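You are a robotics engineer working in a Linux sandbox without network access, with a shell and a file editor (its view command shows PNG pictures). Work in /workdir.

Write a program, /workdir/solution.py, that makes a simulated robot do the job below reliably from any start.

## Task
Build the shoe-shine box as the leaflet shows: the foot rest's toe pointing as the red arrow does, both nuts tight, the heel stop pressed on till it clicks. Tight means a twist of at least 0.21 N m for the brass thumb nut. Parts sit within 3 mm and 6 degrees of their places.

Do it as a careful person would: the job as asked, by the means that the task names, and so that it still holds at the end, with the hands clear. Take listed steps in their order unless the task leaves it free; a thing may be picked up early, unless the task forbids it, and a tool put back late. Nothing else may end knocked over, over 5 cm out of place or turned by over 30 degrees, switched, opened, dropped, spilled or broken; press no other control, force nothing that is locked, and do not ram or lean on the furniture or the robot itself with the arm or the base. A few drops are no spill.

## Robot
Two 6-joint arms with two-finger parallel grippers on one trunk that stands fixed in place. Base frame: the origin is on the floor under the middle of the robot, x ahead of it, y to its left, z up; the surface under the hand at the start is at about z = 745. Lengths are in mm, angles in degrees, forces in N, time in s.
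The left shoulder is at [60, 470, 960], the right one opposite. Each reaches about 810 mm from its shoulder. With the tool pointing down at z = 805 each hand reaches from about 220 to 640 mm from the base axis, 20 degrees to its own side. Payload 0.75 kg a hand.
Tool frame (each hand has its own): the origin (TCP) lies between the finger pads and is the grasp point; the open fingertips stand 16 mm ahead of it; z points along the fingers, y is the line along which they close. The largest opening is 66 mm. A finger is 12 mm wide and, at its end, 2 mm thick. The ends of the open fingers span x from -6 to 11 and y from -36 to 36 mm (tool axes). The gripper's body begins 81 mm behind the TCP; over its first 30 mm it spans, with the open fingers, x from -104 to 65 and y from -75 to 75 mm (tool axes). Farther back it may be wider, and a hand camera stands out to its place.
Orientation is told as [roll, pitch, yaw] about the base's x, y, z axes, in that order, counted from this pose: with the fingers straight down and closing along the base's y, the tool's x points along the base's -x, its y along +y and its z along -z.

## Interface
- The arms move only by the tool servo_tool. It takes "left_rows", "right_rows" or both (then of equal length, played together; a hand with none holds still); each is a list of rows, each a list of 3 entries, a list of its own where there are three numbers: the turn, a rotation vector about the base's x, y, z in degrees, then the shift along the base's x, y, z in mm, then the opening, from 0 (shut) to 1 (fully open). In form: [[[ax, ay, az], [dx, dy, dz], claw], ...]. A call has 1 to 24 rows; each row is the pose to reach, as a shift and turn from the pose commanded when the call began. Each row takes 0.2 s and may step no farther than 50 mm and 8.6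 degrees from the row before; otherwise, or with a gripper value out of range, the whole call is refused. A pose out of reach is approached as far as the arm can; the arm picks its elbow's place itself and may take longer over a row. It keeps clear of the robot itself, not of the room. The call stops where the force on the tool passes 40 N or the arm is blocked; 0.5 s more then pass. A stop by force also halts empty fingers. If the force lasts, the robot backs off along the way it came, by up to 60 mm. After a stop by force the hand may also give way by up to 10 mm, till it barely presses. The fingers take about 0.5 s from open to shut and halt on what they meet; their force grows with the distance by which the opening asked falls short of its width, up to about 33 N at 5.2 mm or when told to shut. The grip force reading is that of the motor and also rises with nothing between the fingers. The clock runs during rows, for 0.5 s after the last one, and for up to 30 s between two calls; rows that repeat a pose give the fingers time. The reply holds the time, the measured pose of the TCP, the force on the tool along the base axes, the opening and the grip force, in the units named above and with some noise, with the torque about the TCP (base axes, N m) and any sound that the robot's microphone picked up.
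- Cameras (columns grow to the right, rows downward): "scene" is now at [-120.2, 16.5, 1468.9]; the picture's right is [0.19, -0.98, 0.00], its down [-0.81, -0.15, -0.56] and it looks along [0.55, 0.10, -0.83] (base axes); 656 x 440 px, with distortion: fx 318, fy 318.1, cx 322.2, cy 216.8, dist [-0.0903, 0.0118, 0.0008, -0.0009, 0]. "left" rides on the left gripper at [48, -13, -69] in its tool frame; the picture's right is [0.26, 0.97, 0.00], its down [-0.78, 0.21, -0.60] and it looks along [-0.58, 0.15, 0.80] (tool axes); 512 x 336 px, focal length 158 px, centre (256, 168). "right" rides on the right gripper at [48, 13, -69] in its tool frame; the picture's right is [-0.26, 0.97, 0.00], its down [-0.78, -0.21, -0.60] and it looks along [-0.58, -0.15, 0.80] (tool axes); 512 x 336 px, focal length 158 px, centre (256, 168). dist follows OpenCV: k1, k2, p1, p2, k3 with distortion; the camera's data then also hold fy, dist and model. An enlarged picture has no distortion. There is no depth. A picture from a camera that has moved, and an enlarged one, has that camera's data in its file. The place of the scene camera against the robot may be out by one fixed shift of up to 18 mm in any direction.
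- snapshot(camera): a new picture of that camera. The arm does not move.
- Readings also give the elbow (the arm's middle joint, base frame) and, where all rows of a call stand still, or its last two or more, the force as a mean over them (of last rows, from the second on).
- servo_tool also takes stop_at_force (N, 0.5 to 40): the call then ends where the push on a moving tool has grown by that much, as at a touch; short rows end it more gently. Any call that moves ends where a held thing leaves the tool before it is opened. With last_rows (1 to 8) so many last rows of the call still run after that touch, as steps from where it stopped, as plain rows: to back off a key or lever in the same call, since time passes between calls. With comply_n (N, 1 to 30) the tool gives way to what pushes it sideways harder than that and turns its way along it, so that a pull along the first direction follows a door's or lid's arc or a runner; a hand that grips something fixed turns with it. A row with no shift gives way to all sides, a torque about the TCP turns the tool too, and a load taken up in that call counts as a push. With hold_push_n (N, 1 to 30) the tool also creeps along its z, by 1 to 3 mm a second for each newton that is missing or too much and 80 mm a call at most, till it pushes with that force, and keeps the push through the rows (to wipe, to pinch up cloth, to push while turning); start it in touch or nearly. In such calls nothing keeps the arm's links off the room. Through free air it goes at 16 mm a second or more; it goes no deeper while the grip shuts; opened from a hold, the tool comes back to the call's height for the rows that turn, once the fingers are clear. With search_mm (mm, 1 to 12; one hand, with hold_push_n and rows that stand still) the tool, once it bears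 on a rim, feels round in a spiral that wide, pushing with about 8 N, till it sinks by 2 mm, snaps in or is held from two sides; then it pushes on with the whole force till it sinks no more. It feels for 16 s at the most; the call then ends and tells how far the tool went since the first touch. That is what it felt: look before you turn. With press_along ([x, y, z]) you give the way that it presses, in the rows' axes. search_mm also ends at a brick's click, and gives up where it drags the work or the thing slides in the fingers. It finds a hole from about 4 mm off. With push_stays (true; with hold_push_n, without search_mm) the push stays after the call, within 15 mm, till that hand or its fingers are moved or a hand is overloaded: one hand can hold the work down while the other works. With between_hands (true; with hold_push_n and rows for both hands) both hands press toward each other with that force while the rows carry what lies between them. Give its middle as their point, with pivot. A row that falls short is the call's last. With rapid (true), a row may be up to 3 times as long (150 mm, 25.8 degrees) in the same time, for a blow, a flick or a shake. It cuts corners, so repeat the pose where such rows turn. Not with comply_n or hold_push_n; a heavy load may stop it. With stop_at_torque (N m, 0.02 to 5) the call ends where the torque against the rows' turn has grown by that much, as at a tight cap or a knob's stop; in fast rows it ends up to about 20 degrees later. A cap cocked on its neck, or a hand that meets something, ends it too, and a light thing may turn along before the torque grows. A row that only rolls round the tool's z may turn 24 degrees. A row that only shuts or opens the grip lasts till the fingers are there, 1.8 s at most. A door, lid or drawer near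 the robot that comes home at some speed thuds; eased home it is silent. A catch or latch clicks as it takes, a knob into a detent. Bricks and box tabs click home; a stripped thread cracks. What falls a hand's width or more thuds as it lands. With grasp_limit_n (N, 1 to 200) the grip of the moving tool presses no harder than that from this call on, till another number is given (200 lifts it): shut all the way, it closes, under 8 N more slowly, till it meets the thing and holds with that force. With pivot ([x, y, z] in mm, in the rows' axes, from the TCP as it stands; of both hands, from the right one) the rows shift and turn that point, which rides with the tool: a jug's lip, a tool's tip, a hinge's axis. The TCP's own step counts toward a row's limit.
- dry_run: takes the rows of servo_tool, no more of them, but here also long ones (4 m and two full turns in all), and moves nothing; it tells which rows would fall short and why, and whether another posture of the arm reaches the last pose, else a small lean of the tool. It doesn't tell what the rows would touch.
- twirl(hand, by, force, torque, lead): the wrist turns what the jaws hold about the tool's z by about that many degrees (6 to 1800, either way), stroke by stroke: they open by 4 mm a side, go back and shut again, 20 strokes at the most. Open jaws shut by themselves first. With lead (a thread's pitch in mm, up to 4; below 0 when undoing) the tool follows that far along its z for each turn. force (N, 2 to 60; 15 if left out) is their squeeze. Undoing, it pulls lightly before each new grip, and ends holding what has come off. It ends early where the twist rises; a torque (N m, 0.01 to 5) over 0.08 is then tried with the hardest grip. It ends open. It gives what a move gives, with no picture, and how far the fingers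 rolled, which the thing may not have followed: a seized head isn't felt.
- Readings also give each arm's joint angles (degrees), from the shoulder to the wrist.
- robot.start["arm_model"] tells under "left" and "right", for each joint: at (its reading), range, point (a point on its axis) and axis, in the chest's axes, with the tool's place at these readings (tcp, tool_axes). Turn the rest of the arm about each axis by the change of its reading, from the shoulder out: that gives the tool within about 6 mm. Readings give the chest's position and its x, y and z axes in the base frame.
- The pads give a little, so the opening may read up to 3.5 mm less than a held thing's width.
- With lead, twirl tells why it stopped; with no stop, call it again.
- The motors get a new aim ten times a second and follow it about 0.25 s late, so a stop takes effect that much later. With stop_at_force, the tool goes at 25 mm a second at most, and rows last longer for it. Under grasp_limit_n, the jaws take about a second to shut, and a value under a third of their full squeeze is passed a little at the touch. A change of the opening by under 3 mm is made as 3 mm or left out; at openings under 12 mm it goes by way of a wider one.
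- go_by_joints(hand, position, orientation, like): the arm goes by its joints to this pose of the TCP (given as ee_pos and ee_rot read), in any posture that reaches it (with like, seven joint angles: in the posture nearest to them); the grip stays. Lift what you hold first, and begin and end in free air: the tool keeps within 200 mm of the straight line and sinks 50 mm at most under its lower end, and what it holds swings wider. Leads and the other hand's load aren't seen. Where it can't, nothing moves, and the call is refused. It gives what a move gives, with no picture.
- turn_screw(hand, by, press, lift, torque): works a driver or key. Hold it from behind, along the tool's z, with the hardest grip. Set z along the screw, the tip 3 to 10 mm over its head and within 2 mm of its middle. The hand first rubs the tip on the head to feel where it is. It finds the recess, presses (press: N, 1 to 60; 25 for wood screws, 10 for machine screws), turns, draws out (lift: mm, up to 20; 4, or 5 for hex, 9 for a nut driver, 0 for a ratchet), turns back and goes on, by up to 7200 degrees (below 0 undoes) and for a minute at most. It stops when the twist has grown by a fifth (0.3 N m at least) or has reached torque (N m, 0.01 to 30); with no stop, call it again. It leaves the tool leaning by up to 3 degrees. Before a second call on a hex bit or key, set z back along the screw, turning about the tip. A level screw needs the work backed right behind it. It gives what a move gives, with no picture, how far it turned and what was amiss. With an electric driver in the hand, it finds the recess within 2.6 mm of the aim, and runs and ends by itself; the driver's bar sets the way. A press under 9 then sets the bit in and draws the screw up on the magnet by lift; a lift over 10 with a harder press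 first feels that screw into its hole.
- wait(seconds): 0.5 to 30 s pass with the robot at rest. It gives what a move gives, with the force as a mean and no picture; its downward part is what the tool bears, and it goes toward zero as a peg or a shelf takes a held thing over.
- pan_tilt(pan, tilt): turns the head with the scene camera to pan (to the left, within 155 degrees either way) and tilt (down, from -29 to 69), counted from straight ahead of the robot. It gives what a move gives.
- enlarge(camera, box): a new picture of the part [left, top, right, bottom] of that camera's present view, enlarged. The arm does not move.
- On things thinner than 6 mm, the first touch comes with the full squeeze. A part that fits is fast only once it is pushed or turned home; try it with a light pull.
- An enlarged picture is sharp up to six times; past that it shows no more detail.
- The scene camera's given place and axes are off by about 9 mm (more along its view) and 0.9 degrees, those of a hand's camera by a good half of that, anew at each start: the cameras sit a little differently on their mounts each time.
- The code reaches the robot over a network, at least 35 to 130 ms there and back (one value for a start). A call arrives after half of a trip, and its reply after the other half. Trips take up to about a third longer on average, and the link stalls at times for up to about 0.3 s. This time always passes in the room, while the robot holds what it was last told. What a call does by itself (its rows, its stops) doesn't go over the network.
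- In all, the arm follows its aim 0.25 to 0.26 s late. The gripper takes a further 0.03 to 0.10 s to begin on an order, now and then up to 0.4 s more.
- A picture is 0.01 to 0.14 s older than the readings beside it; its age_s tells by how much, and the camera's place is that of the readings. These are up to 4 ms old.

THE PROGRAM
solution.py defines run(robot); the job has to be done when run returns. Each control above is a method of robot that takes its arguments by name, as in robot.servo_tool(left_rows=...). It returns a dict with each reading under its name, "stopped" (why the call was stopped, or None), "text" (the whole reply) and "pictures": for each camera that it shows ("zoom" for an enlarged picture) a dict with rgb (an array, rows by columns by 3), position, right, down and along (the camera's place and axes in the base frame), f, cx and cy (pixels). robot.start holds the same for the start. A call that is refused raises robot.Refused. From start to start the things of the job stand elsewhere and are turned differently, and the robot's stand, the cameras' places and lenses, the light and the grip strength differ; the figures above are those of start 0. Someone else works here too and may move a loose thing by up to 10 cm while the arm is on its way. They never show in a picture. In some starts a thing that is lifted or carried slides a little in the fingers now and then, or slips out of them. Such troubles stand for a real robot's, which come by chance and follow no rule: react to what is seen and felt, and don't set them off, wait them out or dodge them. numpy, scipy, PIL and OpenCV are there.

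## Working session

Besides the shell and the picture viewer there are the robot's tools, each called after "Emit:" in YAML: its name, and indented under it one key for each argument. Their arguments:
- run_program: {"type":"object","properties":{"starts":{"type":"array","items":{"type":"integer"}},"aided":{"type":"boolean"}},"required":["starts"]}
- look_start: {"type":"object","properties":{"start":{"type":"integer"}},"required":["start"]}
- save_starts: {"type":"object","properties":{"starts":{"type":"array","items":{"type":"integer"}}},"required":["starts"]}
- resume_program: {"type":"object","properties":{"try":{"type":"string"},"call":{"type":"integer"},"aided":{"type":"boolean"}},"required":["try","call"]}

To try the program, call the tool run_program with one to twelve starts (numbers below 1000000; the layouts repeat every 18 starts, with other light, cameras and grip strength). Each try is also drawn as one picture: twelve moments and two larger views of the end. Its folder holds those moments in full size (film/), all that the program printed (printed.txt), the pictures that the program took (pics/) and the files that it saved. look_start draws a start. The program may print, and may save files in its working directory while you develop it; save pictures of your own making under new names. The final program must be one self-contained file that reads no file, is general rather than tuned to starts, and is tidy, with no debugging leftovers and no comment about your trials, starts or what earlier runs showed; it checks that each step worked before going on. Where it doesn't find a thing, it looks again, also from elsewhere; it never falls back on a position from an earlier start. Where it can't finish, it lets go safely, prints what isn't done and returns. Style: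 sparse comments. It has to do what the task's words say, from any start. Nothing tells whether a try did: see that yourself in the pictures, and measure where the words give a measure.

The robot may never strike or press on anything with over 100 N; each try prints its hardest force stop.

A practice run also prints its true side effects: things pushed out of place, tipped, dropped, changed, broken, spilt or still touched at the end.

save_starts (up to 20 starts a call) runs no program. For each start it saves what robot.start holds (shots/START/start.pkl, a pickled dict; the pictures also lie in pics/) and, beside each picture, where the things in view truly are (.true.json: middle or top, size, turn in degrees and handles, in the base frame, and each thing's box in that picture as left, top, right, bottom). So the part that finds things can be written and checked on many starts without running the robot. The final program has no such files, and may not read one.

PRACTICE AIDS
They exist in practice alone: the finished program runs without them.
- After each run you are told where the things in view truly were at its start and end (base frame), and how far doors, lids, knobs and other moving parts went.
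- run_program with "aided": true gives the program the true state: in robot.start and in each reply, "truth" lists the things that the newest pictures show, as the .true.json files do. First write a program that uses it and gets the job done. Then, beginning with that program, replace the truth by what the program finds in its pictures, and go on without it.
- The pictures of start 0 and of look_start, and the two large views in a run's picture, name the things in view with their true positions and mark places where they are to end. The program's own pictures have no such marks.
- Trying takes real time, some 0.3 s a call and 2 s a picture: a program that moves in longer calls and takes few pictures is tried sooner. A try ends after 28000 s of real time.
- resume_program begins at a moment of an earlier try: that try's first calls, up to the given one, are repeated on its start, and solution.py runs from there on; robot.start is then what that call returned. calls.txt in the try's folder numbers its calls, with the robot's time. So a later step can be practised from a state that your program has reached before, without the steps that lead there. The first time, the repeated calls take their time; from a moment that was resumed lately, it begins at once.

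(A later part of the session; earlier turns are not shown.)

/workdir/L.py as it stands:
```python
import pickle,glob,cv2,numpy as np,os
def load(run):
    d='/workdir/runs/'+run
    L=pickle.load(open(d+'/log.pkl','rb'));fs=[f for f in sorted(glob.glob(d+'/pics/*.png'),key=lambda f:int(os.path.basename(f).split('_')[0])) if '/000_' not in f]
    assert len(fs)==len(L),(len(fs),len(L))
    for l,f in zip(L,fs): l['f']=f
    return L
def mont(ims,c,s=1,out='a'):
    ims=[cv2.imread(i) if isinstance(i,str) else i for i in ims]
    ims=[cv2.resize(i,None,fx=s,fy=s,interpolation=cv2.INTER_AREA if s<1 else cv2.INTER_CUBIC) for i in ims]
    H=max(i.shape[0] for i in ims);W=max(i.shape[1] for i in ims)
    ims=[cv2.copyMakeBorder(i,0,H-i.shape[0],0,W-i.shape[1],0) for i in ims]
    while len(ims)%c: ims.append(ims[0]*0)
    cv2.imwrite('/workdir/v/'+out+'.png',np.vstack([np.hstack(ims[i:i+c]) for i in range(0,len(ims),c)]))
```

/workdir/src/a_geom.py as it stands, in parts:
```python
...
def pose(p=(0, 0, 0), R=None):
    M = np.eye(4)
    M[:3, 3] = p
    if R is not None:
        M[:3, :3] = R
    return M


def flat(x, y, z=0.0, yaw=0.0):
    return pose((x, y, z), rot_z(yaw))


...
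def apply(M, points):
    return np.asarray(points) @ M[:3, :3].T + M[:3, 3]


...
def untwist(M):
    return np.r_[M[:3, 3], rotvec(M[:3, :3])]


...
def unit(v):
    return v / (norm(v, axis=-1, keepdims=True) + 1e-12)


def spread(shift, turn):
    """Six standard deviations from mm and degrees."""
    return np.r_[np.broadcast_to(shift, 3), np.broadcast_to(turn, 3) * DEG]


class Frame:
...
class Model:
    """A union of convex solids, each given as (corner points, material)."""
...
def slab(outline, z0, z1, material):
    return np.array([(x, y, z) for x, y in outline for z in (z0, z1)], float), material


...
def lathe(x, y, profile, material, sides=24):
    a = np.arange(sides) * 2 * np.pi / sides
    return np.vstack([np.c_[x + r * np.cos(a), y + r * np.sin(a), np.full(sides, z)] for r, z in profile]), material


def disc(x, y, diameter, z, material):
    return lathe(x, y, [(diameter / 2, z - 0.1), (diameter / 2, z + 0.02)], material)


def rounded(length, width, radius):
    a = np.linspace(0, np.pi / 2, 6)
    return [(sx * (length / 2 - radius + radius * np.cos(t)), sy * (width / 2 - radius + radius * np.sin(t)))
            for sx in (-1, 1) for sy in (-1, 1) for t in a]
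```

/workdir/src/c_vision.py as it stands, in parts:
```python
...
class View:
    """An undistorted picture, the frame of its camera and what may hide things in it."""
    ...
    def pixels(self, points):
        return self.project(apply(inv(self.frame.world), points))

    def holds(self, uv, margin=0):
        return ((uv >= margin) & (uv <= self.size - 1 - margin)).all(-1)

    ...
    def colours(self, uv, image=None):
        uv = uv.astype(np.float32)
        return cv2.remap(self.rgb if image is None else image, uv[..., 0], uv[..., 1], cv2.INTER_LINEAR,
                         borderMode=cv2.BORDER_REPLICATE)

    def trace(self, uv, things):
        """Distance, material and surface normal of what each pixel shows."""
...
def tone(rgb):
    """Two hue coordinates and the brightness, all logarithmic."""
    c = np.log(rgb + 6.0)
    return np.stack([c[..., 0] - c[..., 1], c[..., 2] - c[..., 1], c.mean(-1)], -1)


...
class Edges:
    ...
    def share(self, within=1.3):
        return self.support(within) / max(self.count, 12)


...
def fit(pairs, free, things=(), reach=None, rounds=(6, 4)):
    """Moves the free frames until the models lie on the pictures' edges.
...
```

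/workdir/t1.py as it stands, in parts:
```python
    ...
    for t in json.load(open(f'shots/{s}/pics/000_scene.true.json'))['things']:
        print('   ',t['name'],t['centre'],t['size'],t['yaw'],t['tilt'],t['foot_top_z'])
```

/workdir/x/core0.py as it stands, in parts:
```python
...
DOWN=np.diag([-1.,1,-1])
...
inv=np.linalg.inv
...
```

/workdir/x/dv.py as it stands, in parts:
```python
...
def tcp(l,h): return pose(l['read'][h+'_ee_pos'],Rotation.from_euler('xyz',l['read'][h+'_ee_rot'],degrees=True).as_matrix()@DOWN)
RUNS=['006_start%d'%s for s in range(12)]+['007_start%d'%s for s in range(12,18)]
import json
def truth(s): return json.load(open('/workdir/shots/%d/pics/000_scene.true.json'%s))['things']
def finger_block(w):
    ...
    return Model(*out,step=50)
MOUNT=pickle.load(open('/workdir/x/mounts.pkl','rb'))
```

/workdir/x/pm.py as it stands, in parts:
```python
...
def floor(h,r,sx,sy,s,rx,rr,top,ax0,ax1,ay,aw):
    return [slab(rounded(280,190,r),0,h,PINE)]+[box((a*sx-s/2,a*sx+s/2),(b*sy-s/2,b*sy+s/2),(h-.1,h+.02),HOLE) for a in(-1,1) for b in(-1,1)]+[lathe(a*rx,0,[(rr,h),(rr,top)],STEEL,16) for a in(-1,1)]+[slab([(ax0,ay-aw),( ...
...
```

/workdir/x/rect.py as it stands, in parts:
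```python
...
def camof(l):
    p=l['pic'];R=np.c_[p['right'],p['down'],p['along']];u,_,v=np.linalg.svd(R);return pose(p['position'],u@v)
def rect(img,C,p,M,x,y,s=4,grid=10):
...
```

View /workdir/v/a.png

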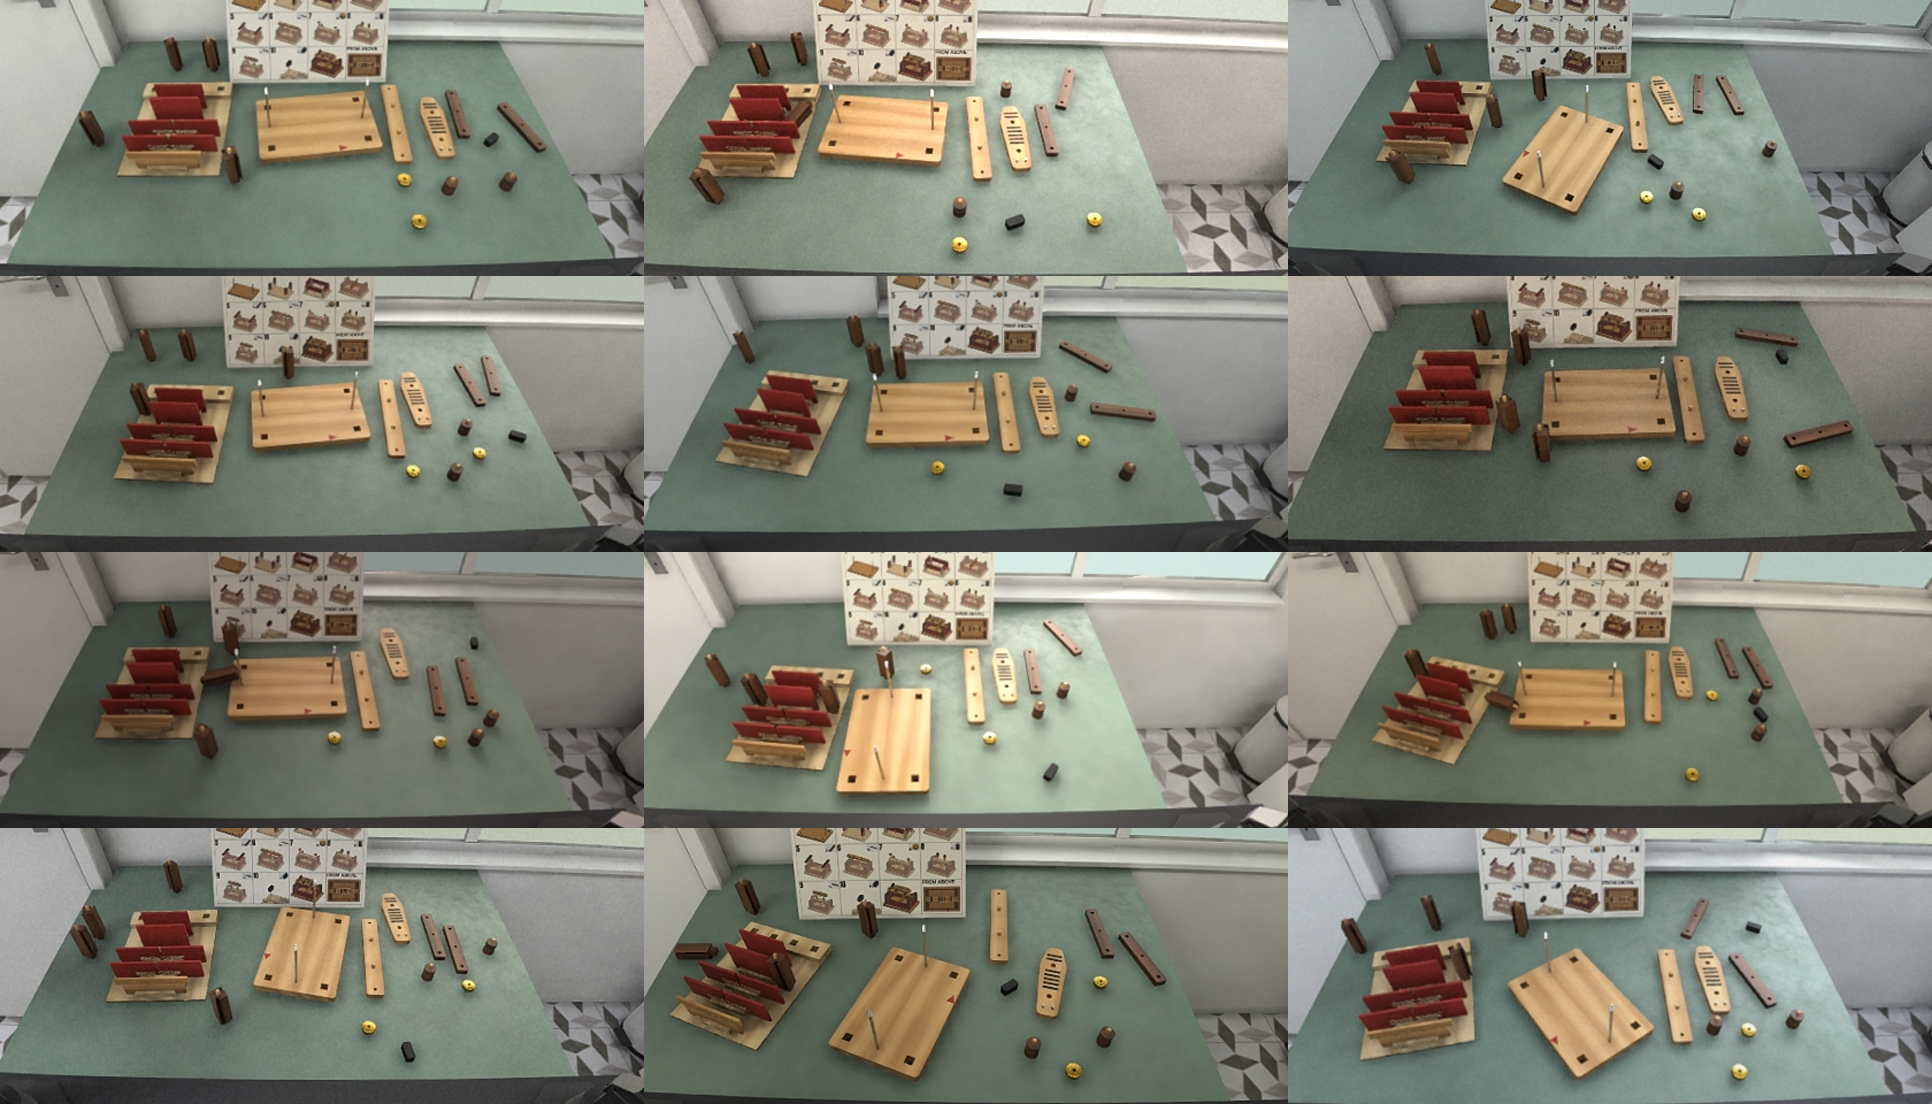

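```bash
cd /workdir
cat > src/b_parts.py <<'E'


# ---------------------------------------------------------------- the kit (origin: middle of the underside)

CLOTH, PINE, WALNUT, RED, BRASS, BLACK, STEEL, HOLE, BIRCH, PAPER, FINGER, ROBOT = range(12)
SIGNS = (-1, 1)
CORNERS = ((1, 1), (-1, 1), (-1, -1), (1, -1))
SOLE = [(-94.5, 11), (-93.6, 15), (-91.5, 18.4), (-88.5, 20.4), (-84.5, 21.5), (38, 29.2), (45, 29.1), (52, 28),
        (89.5, 18.2), (94, 16.4), (97.2, 13.1), (99, 9.4), (99.5, 5.4)]


def peg(x, y, diameter, z0, z1):
    r = diameter / 2
    return lathe(x, y, [(r, z0), (r, z1 - 2.2), (r - 1, z1)], PINE)


MODELS = {
    "floor": Model(slab(rounded(280, 190, 8), 0, 18, PINE),
                   slab([(40.7, -94.9), (40.7, -77.5), (60, -86.2)], 17.9, 18.02, RED),
                   *[box((112 * a - 8.2, 112 * a + 8.2), (66 * b - 8.2, 66 * b + 8.2), (17.9, 18.02), HOLE) for a, b in CORNERS],
                   *[lathe(112 * a, 0, [(2.9, 18), (2.9, 143)], STEEL, 16) for a in SIGNS]),
    "post": Model(box(15.6, 15.6, (0, 14), WALNUT), box((-14, 3.9), (-14, 3.9), (14, 98), WALNUT),
                  box((-7, 14), (-7, 14), (14, 98), WALNUT), box((11.1, 14), (-14, -7), (14, 98), WALNUT),
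                  box((-14, -7), (11.1, 14), (14, 98), WALNUT), peg(0, 0, 8, 98, 110)),
    "side wall": Model(box(209, 6, (0, 37), RED), box((-104.5, -3.6), 6, (37, 55), RED), box((3.6, 104.5), 6, (37, 55), RED)),
    "end wall": Model(box(117, 6, (0, 83), RED)),
    "divider": Model(box(139.6, 6, (0, 37), PINE), box(163, 6, (37, 55), PINE)),
    "rail": Model(slab(rounded(28, 160, 3.5), 0, 14, WALNUT), disc(0, 0, 6.7, 14, HOLE),
                  *[disc(0, 66 * a, 8.5, 14, HOLE) for a in SIGNS]),
    "bridge": Model(slab(rounded(256, 40, 6.5), 0, 14, PINE), *[disc(112 * a, 0, 6.9, 14, HOLE) for a in SIGNS],
                    *[peg(45 * a, 0, 10, 14, 25) for a in SIGNS]),
    "nut": Model(lathe(0, 0, [(8.7, 0), (8.7, 6.5)], BRASS), lathe(0, 0, [(14.6, 6.5), (14.6, 15.5)], BRASS),
                 disc(0, 0, 6.3, 15.5, HOLE)),
    "pillar": Model(lathe(0, 0, [(14, 0), (14, 11), (11, 16.6)], WALNUT), lathe(0, 0, [(11, 16.6), (14, 22), (14, 34)], WALNUT),
                    peg(0, 0, 10, 34, 45)),
    "foot rest": Model(slab(SOLE + [(x, -y) for x, y in SOLE], 0, 13, PINE), *[disc(45 * a, 0, 10.5, 13, HOLE) for a in SIGNS],
                       *[lathe(-77, 10 * a, [(2.5, 13), (2.5, 22)], STEEL, 16) for a in SIGNS],
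                       *[box((x - 3, x + 3), 33.4, (12.9, 13.02), BLACK) for x in (-22.3, -10.3, 1.7, 13.7, 25.7, 61.7, 73.7)]),
    "heel stop": Model(slab(rounded(16, 34.5, 3.2), 0, 16, BLACK)),
    "rack": Model(box((-115, 178), 224, (0, 6), BIRCH), box((127, 178), 224, (6, 21), BIRCH),
                  *[box((x + 8 * a - 4.5, x + 8 * a + 4.5), 90, (6, 20), BIRCH) for x in (-94, -47, 0, 47, 94) for a in SIGNS]),
}

FINGER_TIP = [(-1.45, 0, 16), (8.75, 0, 16), (-1.45, 1, 16), (8.75, 1, 16),
              (-17.25, 4.2, -30), (17.15, 5.1, -30), (-15.25, 21.8, -30), (17.15, 23.8, -30)]
FINGER_BASE = [(x, y, z) for x, z in ((-17, -28), (17.5, -28), (-29, -58), (26, -42), (26, -58)) for y in (5, 27)]


def fingers(width, material):
    solids = [(FINGER_TIP, material), (FINGER_BASE, ROBOT)]
    return Model(*[((np.array(p) + [0, width / 2, 0]) * [1, s, 1], m) for p, m in solids for s in SIGNS],
                 step=1.0 if material == FINGER else 50.0)
E
cat > x/dv2.py <<'E'
import sys,json,time,pickle,os;sys.path.insert(0,'/workdir')
import glob
for _f in sorted(glob.glob('/workdir/src/*.py')): exec(compile(open(_f).read(),_f,'exec'))
from L import load,mont
np.set_printoptions(precision=2,suppress=True,linewidth=170)
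U6=np.array([1,1,1,DEG,DEG,DEG])
RUNS=['006_start%d'%s for s in range(12)]+['007_start%d'%s for s in range(12,18)]
MOUNTS=pickle.load(open('/workdir/x/mounts.pkl','rb'))
def truth(s): return json.load(open('/workdir/shots/%d/pics/000_scene.true.json'%s))['things']
def picof(l): return {**l['pic'],'rgb':cv2.imread(l['f'])[:,:,::-1]}
def camof(l):
    p=l['pic'];R=np.c_[p['right'],p['down'],p['along']];u,_,v=np.linalg.svd(R);return pose(p['position'],u@v)
def tcp(l,h): return pose(l['read'][h+'_ee_pos'],Rotation.from_euler('xyz',l['read'][h+'_ee_rot'],degrees=True).as_matrix()@DOWN)
def draw(v,es,s=1):
    o=cv2.resize((255*(np.clip(v.rgb[:,:,::-1],0,255)/255)**.75).astype('u1'),None,fx=s,fy=s,interpolation=cv2.INTER_CUBIC)
    for e in es:
        if e.view is v and e.count:
            g=(e.weight*np.exp(-.5*(e.offset/1.3)**2)).max(1)
            for u,k in zip(e.uv,g): cv2.circle(o,tuple(np.round(((u+.5)*s-.5)*16).astype(int)),8,(0,255,0) if k>.3 else (0,0,255),-1,cv2.LINE_8,4)
    return o
def rect(v,M,x,y,s=4,grid=10):
    X,Y=np.meshgrid(np.arange(x[0],x[1],1/s),np.arange(y[1],y[0],-1/s))
    o=(255*(np.clip(v.colours(v.pixels(apply(M,np.stack([X,Y,X*0],-1))))[:,:,::-1],0,255)/255.)**.7).astype('u1').copy()
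    for g in range(-1000,1000,grid):
        if x[0]<=g<x[1]: u=int(round((g-x[0])*s));o[::3,u]=(255,255,0);cv2.putText(o,str(g),(u+1,10),0,.33,(255,255,255))
        if y[0]<g<=y[1]: w=int(round((y[1]-g)*s));o[w,::3]=(255,255,0);cv2.putText(o,str(g),(1,w-1),0,.33,(255,255,255))
    return o
KIND={'floor':'floor','post':'post','side':'side wall','tall end':'end wall','divider':'divider','rail':'rail','bridge':'bridge','pillar':'pillar','rest':'foot rest','nut':'nut','heel':'heel stop'}
def kindof(n): return [v for k,v in KIND.items() if k in n][0]
def truthposes(s):
    out=[]
    for t in truth(s):
        k=kindof(t['name'])
        if t['tilt']>20: continue
        M=flat(*t['centre'][:2],t['foot_top_z'][0],t['yaw']*DEG)@flat(-2.5*(k=='foot rest'),0);out.append((k,M))
    d=[M for k,M in out if k=='divider'][0];w=[M for k,M in out if 'wall' in k];u=unit(np.mean([M[:3,3] for M in w],0)-d[:3,3])
    out.append(('rack',flat(*(d[:2,3]+94*u[:2]),745,np.arctan2(u[1],u[0]))));return out
E
cat >> src/c_vision.py <<'E'


def mosaic(tiles, f=1000.0):
    """Joins enlarged pictures from one camera pose."""
    ends = [(np.array([[0, 0], t["rgb"].shape[1::-1]]) - [t["cx"], t["cy"]]) * f / t["f"] for t in tiles]
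    low, high = np.floor(np.min(ends, (0, 1))), np.max(ends, (0, 1))
    rgb = np.zeros((*(high - low).astype(int)[::-1], 3), np.uint8)
    for tile, (corner, _) in sorted(zip(tiles, ends), key=lambda pair: pair[0]["f"]):
        k = f / tile["f"]
        cv2.warpAffine(tile["rgb"], np.c_[k * np.eye(2), corner - low + (k - 1) / 2], rgb.shape[1::-1], rgb,
                       cv2.INTER_LINEAR, cv2.BORDER_TRANSPARENT)
    return dict(tiles[0], rgb=rgb, f=f, cx=-low[0], cy=-low[1])
E
cat > t11.py <<'E'
exec(open('x/dv2.py').read())
cams={};ims=[];leaf=[]
for s,r in enumerate(RUNS):
    L=load(r);ts=[l for l in L if l['tag']=='tile'];C=Frame(camof(ts[0]));v=View(mosaic([picof(l) for l in ts]),C)
    T=[Frame(M,model=MODELS[k]) for k,M in truthposes(s)];ks=[k for k,_ in truthposes(s)]
    es,_=fit([(v,t) for t,k in zip(T,ks) if k in('floor','bridge','foot rest','rail','side wall')],{C:spread(8,.7)},T,reach=60,rounds=(16,8))
    es,_=fit([(v,t) for t in T],{C:spread(3,.3),**{t:spread([.4,.4,0],[0,0,.4]) for t in T}},T,rounds=(6,4,4))
    print(s,v.size,untwist(inv(camof(ts[0]))@C.local)/U6,' '.join('%s%.0f'%(k[:2],e.share()*10) for k,e in zip(ks,es)))
    cams[s]=(C.local,[(k,t.local) for k,t in zip(ks,T)])
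    if s in(3,13): ims.append(draw(v,es))
pickle.dump(cams,open('x/cams.pkl','wb'));mont(ims,1,.95)
E
export OMP_NUM_THREADS=1 OPENBLAS_NUM_THREADS=1; time python t11.py
```

```text
0 [1809  695] [ -6.08   8.66 -10.98   0.45   0.8    0.77] fl9 po8 po8 po8 po7 si9 en8 si8 en7 di9 ra10 pi9 ra10 pi9 br8 fo10 ra7
1 [1805  696] [-6.88  9.9   6.24  0.4   0.    0.37] fl9 po7 po7 po8 si8 en7 si9 en6 di9 ra10 pi8 ra10 pi9 br8 fo9 ra6
2 [1807  697] [ 1.14  6.1  19.45  0.02 -0.49  1.  ] fl9 po8 po8 po8 po8 si9 en8 si8 en8 di9 ra10 pi9 ra10 pi8 br9 fo10 ra7
3 [1746  676] [-2.14  0.17 -7.99 -0.01  0.22  0.46] fl9 po9 po7 po7 si9 en8 si9 en6 di9 ra10 pi9 ra9 pi8 br9 fo10 ra6
4 [1749  674] [ 4.21 -0.13 -9.56 -0.23 -0.3  -0.44] fl9 po7 po9 po8 po8 si8 en7 si9 en6 di9 ra10 pi8 ra10 pi8 br8 fo9 ra7
5 [1807  696] [-7.34 11.21  9.14 -0.2  -1.82 -0.24] fl9 po7 po9 po9 po7 si8 en7 si9 en7 di9 ra10 pi8 ra10 pi8 br10 fo9 ra7
6 [1810  698] [-5.94 -3.14 24.79 -0.59  0.13  0.4 ] fl9 po9 po8 po8 po7 si9 en8 si9 en6 di9 ra10 pi8 ra10 pi9 br9 fo9 ra7
7 [1808  695] [ 2.73 -4.76  7.22  0.02 -0.23 -0.55] fl9 po9 po9 po8 si9 en8 si9 en7 di9 ra10 pi8 ra9 pi9 br8 fo10 ra7
8 [1809  697] [-11.41  11.48   8.94   0.44   0.29  -0.74] fl9 po8 po9 po7 po8 si9 en8 si8 en7 di9 ra9 pi9 ra10 pi9 br9 fo9 ra6
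9 [1809  699] [-3.48  3.95 -8.63  0.38  0.3   0.66] fl9 po9 po8 po8 po8 si8 en8 si9 en8 di9 ra10 pi9 ra10 pi9 br9 fo9 ra7
10 [1806  695] [ 3.08  7.59 -0.91 -0.39  0.24  0.91] fl9 po9 po9 po8 po9 si8 en8 si9 en8 di9 ra10 pi8 ra10 pi9 br8 fo10 ra7
11 [1756  678] [ 5.65  1.18 -6.22 -1.23 -0.18  0.72] fl9 po7 po8 po8 po8 si8 en7 si9 en7 di9 ra10 pi9 ra10 pi9 br9 fo9 ra7
12 [1809  695] [  2.8  -10.77   8.54  -0.22   0.05   0.3 ] fl9 po8 po7 po8 si8 en8 si8 en8 di9 ra10 pi8 ra10 pi9 br8 fo10 ra6
13 [1811  697] [ 6.35 -0.91 19.02  0.06 -0.11  0.23] fl9 po8 po8 po8 po9 si9 en8 si8 en7 di9 ra10 pi8 ra9 pi8 br9 fo9 ra7
14 [1806  695] [ 5.54 -0.22  7.47 -0.25 -0.45 -0.58] fl9 po7 po7 po9 si8 en8 si9 en8 di9 ra10 pi9 ra10 pi9 br9 fo9 ra7
15 [1808  697] [-4.16 14.27 -7.25 -0.36  0.29 -0.29] fl9 po8 po9 po8 po8 si8 en8 si9 en7 di9 ra10 pi8 ra10 pi8 br8 fo9 ra7
16 [1775  683] [-1.42  6.26  5.1   0.32 -0.79 -0.57] fl9 po8 po8 po8 si8 en8 si9 en8 di9 ra10 pi9 ra10 pi9 br9 fo9 ra7
17 [1809  695] [-7.7  -3.73  9.3   0.31  0.15  0.71] fl9 po6 po7 po8 po9 si9 en8 si8 en8 di9 ra9 pi9 ra10 pi8 br8 fo9 ra7
real	0m19.403s
user	0m18.932s
sys	0m0.296s
```

View /workdir/v/a.png

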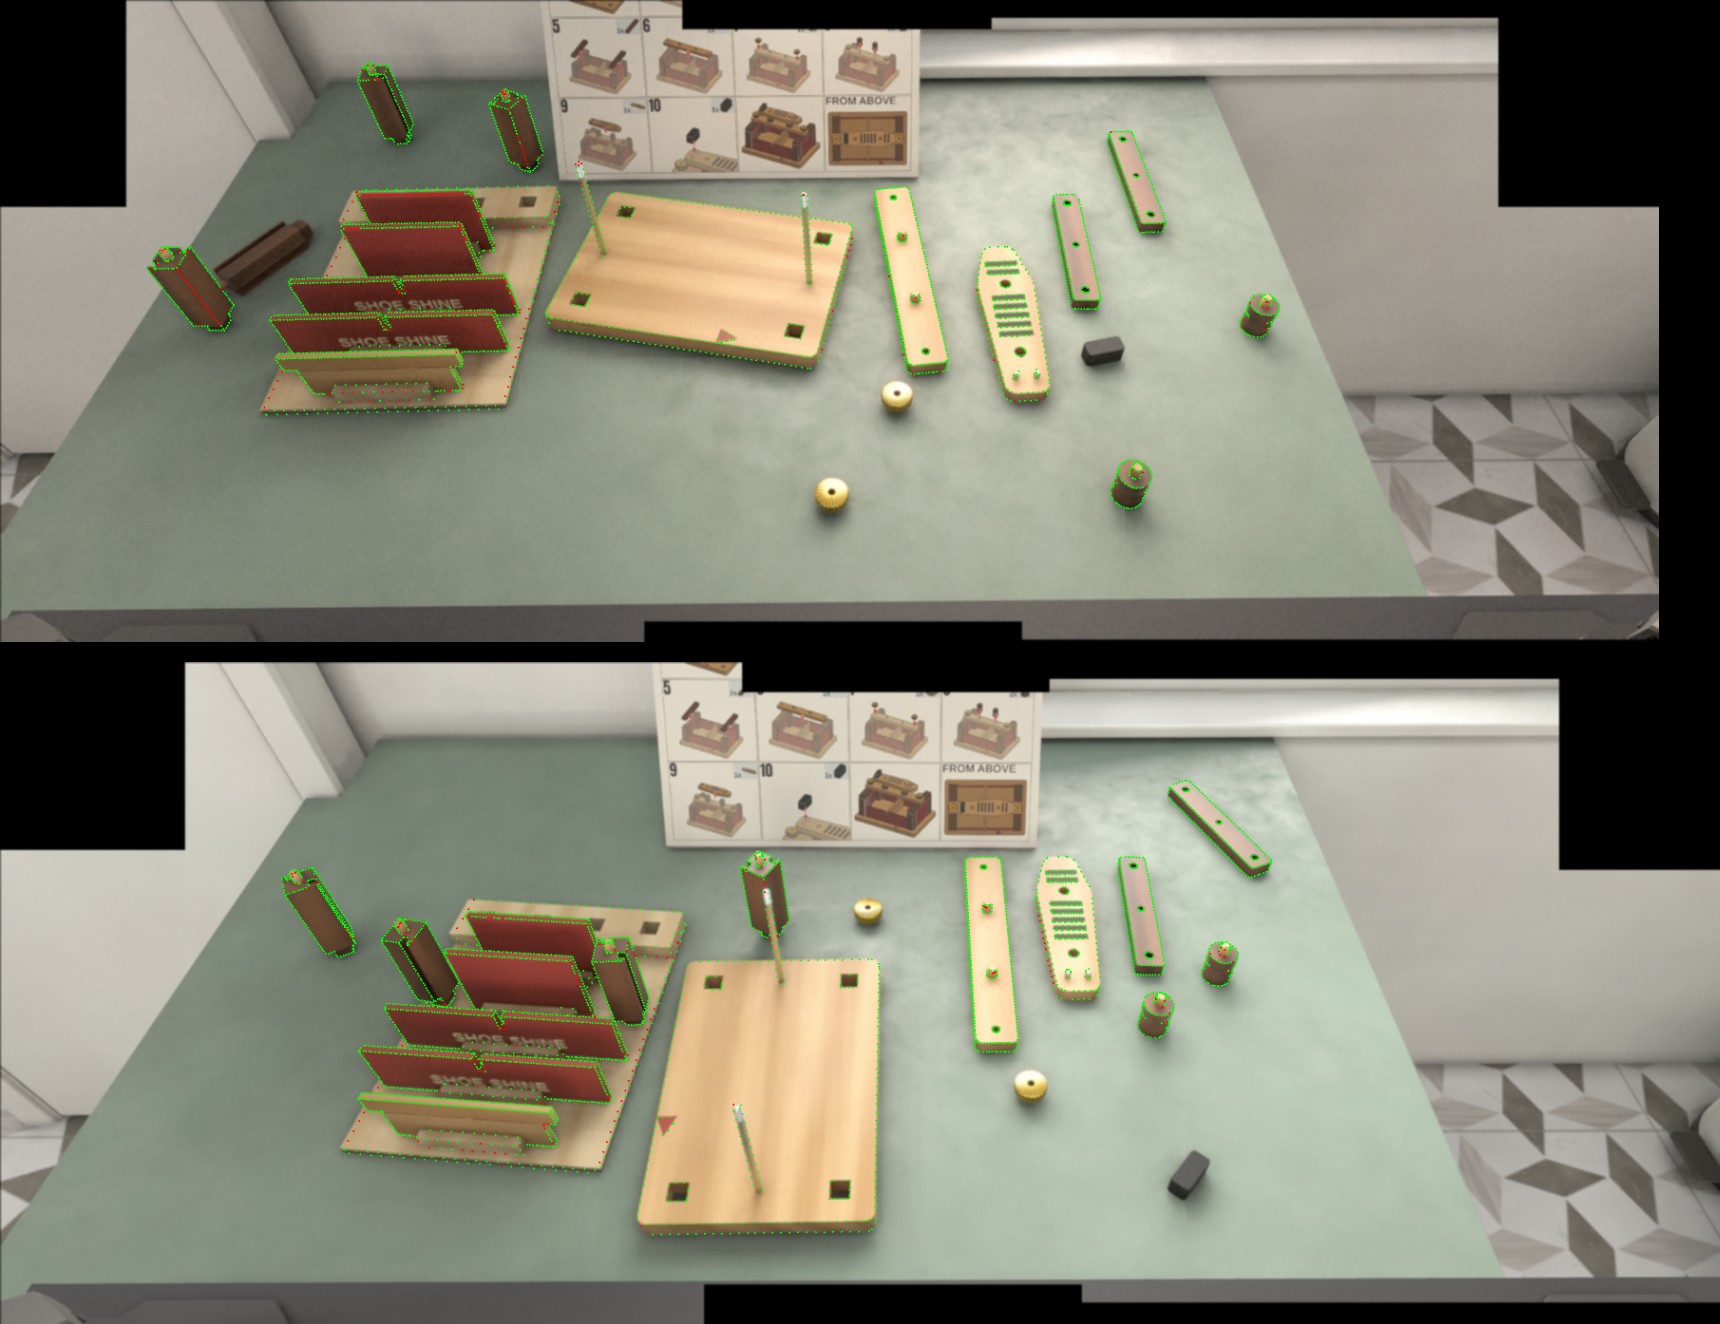

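```bash
cd /workdir && cat >> x/dv2.py <<'E'
def scene(s):
    C,T=pickle.load(open('/workdir/x/cams.pkl','rb'))[s];v=View(mosaic([picof(l) for l in load(RUNS[s]) if l['tag']=='tile']),Frame(C))
    T=[(k,Frame(M,model=MODELS[k])) for k,M in T];return v,T
E
cat > t12.py <<'E'
exec(open('x/dv2.py').read())
ims=[]
for s in (0,3,6,9,13,16):
    v,T=scene(s);ims.append(rect(v,flat(0,0,745,-90*DEG),(-800,700),(150,1000),.62,100))
mont(ims,2)
E
python t12.py
```

```text
(no output)
```

View /workdir/v/a.png

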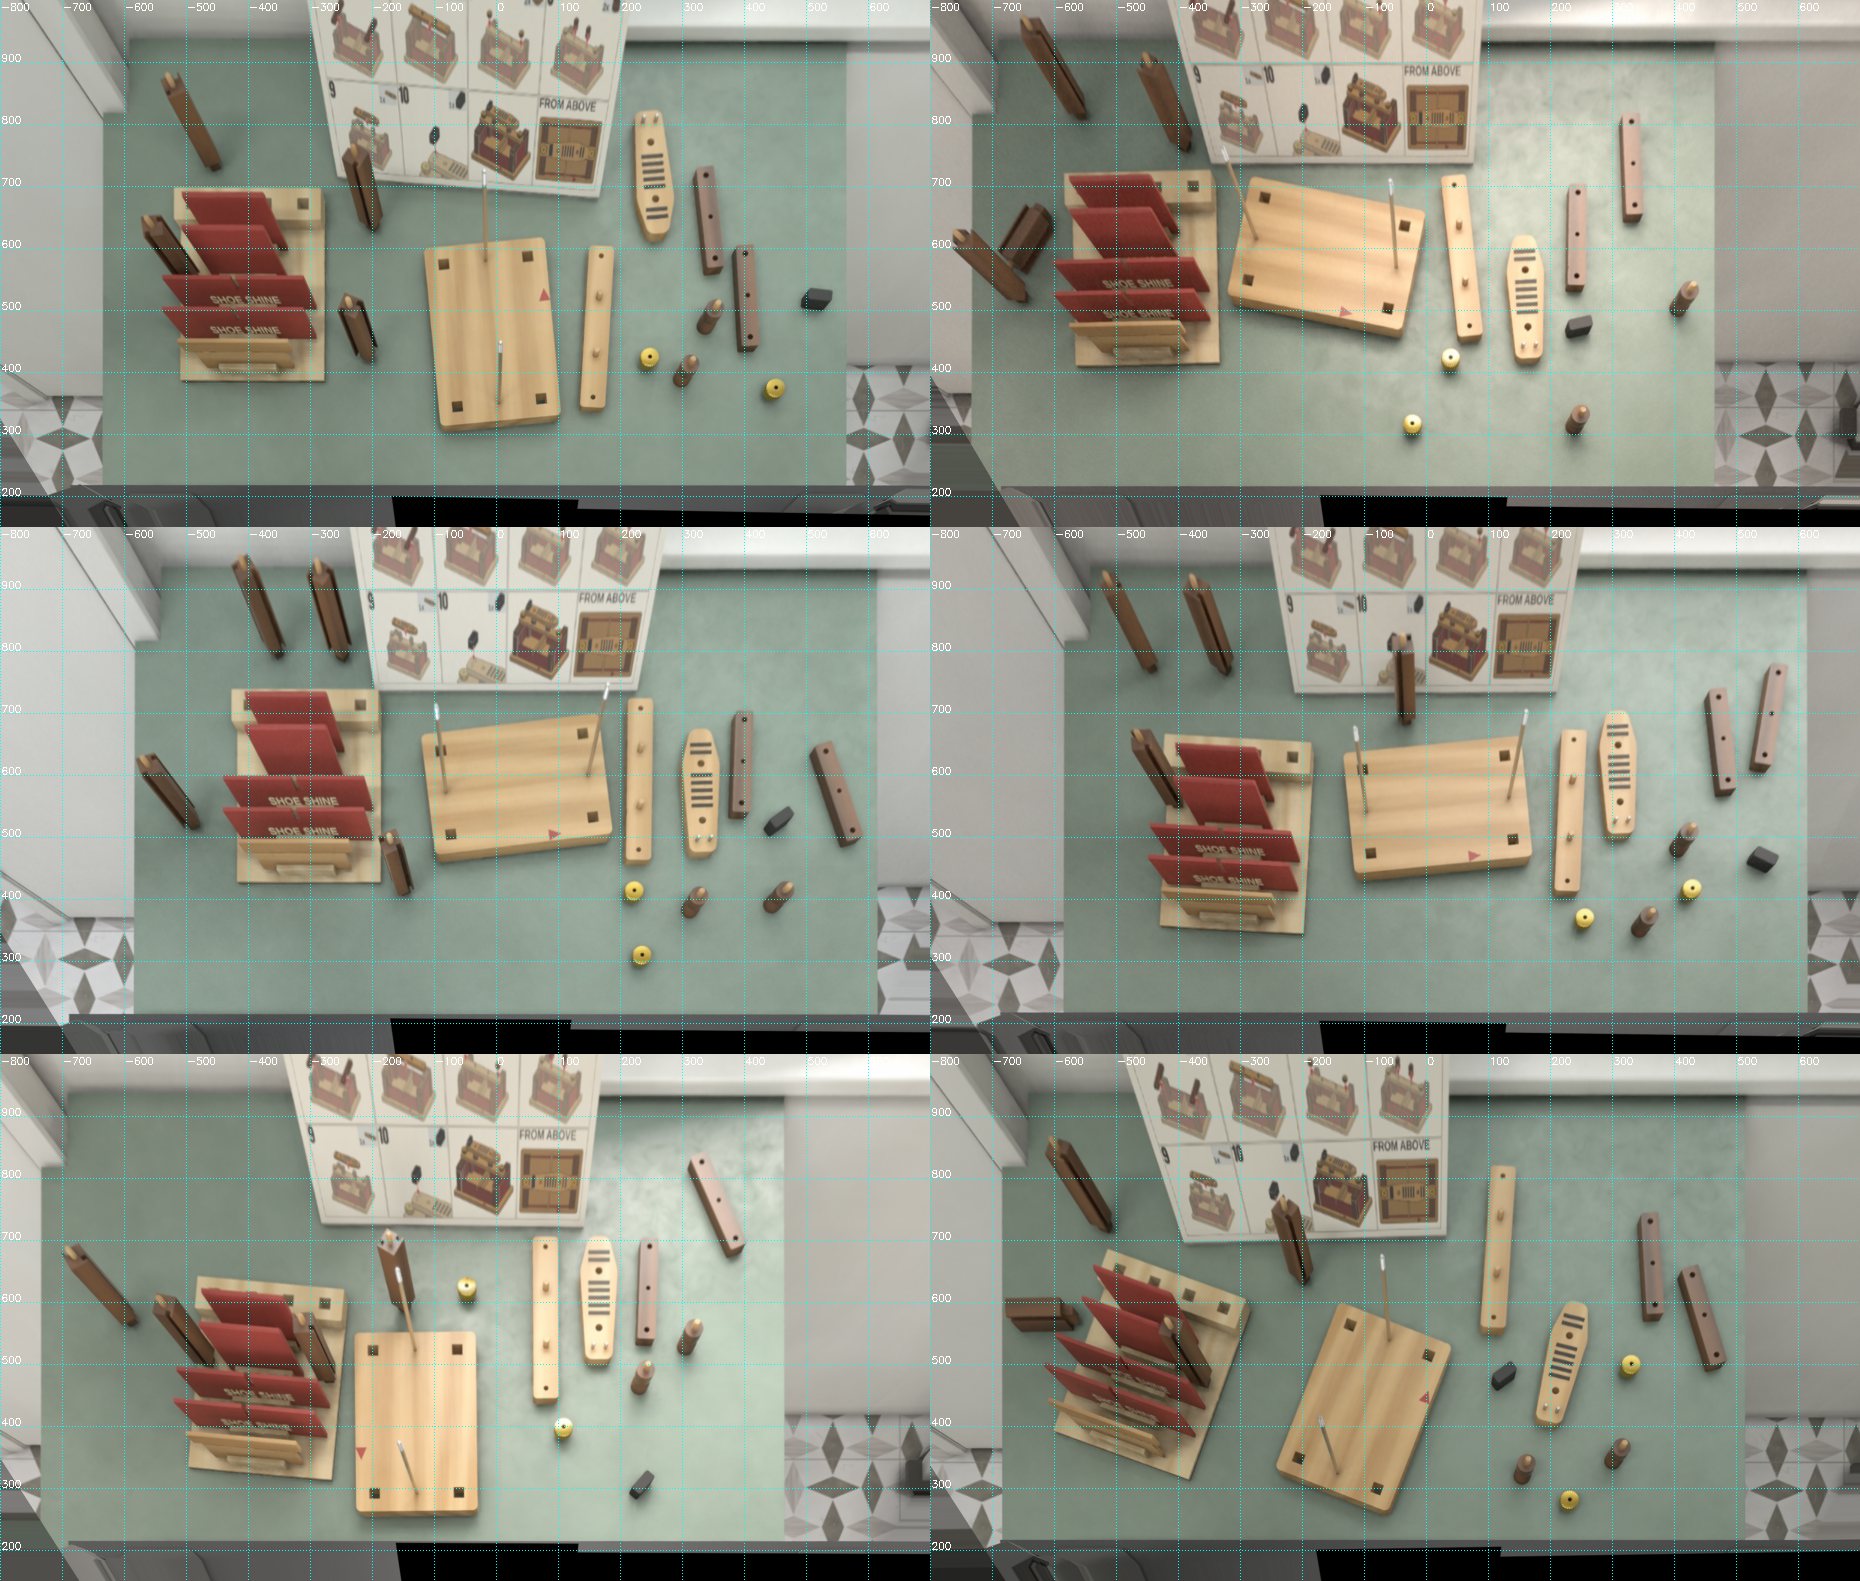

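```bash
cd /workdir && cat > t13.py <<'E'
exec(open('x/dv2.py').read())
rng=np.random.default_rng(0);out=[]
for s in range(18):
    v,T=scene(s);TT=[t for _,t in T];tn=tone(v.rgb)
    P=np.c_[rng.uniform(240,690,6000),rng.uniform(-450,570,6000),np.full(6000,745)];uv=v.pixels(P);uv=uv[v.holds(uv,3)];c=v.colours(uv[None],tn)[0];ok=(v.trace(uv,TT)[1]==CLOTH)&(c[:,0]<0);cl=np.median(c[ok],0)
    rows=[np.c_[c[ok][:1500],np.zeros(1500)]]
    for k,t in T:
        uv=v.pixels(apply(t.world,t.model.corners));uv=rng.uniform(uv.min(0),uv.max(0),(1500 if k in('floor','rack') else 500,2));uv=uv[v.holds(uv,3)]
        m=np.array([v.trace(uv+d,TT)[1] for d in([0,0],[2,0],[-2,0],[0,2],[0,-2])]);ok=(m==m[0]).all(0)&(m[0]!=CLOTH);rows.append(np.c_[v.colours(uv[None],tn)[0],m[0]][ok])
    rows=np.vstack(rows);out.append((cl,rows));print(s,cl,*[np.median(rows[rows[:,3]==m,:3],0)-cl for m in(PINE,WALNUT,RED,BIRCH)])
pickle.dump(out,open('x/col.pkl','wb'))
cols={0:(0,160,0),1:(0,170,255),2:(30,60,110),3:(0,0,255),4:(0,255,255),5:(0,0,0),6:(200,200,0),7:(255,0,255),8:(255,100,0)}
ims=[]
for nrm in(0,1):
    R=np.vstack([r-np.r_[c*nrm,0] for c,r in out]);R=R[rng.permutation(len(R))[:40000]]
    for a,b in((0,1),(0,2),(1,2)):
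        o=np.full((500,600,3),255,'u1');lo=R.min(0);hi=R.max(0)
        for r in R: o[int(499*(hi[b]-r[b])/(hi[b]-lo[b])),int(599*(r[a]-lo[a])/(hi[a]-lo[a]))]=cols[int(r[3])]
        cv2.putText(o,'%.2f..%.2f  %.2f..%.2f'%(lo[a],hi[a],lo[b],hi[b]),(5,15),0,.5,(0,0,0));ims.append(o)
mont(ims,3)
E
python t13.py
```

```text
0 [-0.14 -0.14  4.67] [ 0.36 -0.27  0.27] [ 0.45 -0.19 -0.83] [ 1.1  -0.05 -0.93] [ 0.29 -0.19  0.04]
1 [-0.07 -0.17  4.79] [ 0.36 -0.29  0.17] [ 0.4  -0.17 -0.88] [ 1.07 -0.05 -1.  ] [ 0.27 -0.17 -0.1 ]
2 [-0.11 -0.11  4.79] [ 0.34 -0.23  0.26] [ 0.41 -0.17 -0.94] [ 1.08 -0.05 -1.05] [ 0.27 -0.2  -0.05]
3 [-0.05 -0.15  5.  ] [ 0.32 -0.25  0.1 ] [ 0.35 -0.16 -1.14] [ 1.04 -0.06 -1.33] [ 0.25 -0.19 -0.33]
4 [-0.09 -0.19  4.64] [ 0.38 -0.3   0.18] [ 0.45 -0.2  -0.85] [ 1.12 -0.06 -0.91] [ 0.3  -0.2   0.04]
5 [-0.13 -0.13  4.73] [ 0.36 -0.27  0.22] [ 0.41 -0.16 -0.89] [ 1.09 -0.03 -0.94] [ 0.28 -0.17 -0.01]
6 [-0.15 -0.12  4.78] [ 0.37 -0.28  0.21] [ 0.44 -0.17 -0.84] [ 1.09 -0.03 -0.8 ] [ 0.29 -0.18  0.09]
7 [-0.09 -0.12  4.97] [ 0.34 -0.26  0.16] [ 0.36 -0.15 -0.97] [ 1.06 -0.06 -1.12] [ 0.28 -0.2  -0.33]
8 [-0.15 -0.09  4.82] [ 0.33 -0.24  0.16] [ 0.37 -0.16 -0.98] [ 1.13 -0.06 -1.12] [ 0.27 -0.19 -0.1 ]
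9 [-0.11 -0.13  4.73] [ 0.34 -0.22  0.3 ] [ 0.42 -0.19 -0.94] [ 1.09 -0.06 -1.01] [ 0.28 -0.2  -0.18]
10 [-0.14 -0.11  4.69] [ 0.37 -0.28  0.24] [ 0.45 -0.2  -0.88] [ 1.07 -0.04 -0.91] [ 0.29 -0.17 -0.08]
11 [-0.1  -0.13  4.54] [ 0.33 -0.21  0.32] [ 0.44 -0.19 -0.68] [ 1.1  -0.05 -0.66] [ 0.28 -0.19  0.11]
12 [-0.08 -0.13  4.51] [ 0.35 -0.24  0.24] [ 0.41 -0.16 -0.91] [ 1.13 -0.05 -1.05] [ 0.27 -0.17 -0.13]
13 [-0.09 -0.13  5.11] [ 0.32 -0.24  0.07] [ 0.4  -0.2  -1.05] [ 1.03 -0.07 -1.24] [ 0.27 -0.2  -0.48]
14 [-0.1  -0.17  4.67] [ 0.37 -0.28  0.22] [ 0.44 -0.2  -0.92] [ 1.07 -0.08 -0.92] [ 0.31 -0.2  -0.08]
15 [-0.14 -0.11  4.75] [ 0.36 -0.25  0.27] [ 0.43 -0.18 -0.85] [ 1.1  -0.02 -0.87] [ 0.28 -0.17  0.04]
16 [-0.14 -0.14  4.61] [ 0.37 -0.28  0.22] [ 0.45 -0.21 -0.89] [ 1.03 -0.08 -0.95] [ 0.31 -0.2  -0.21]
17 [-0.16 -0.06  4.76] [ 0.36 -0.27  0.24] [ 0.42 -0.18 -0.87] [ 1.09 -0.04 -0.97] [ 0.28 -0.18  0.01]
```

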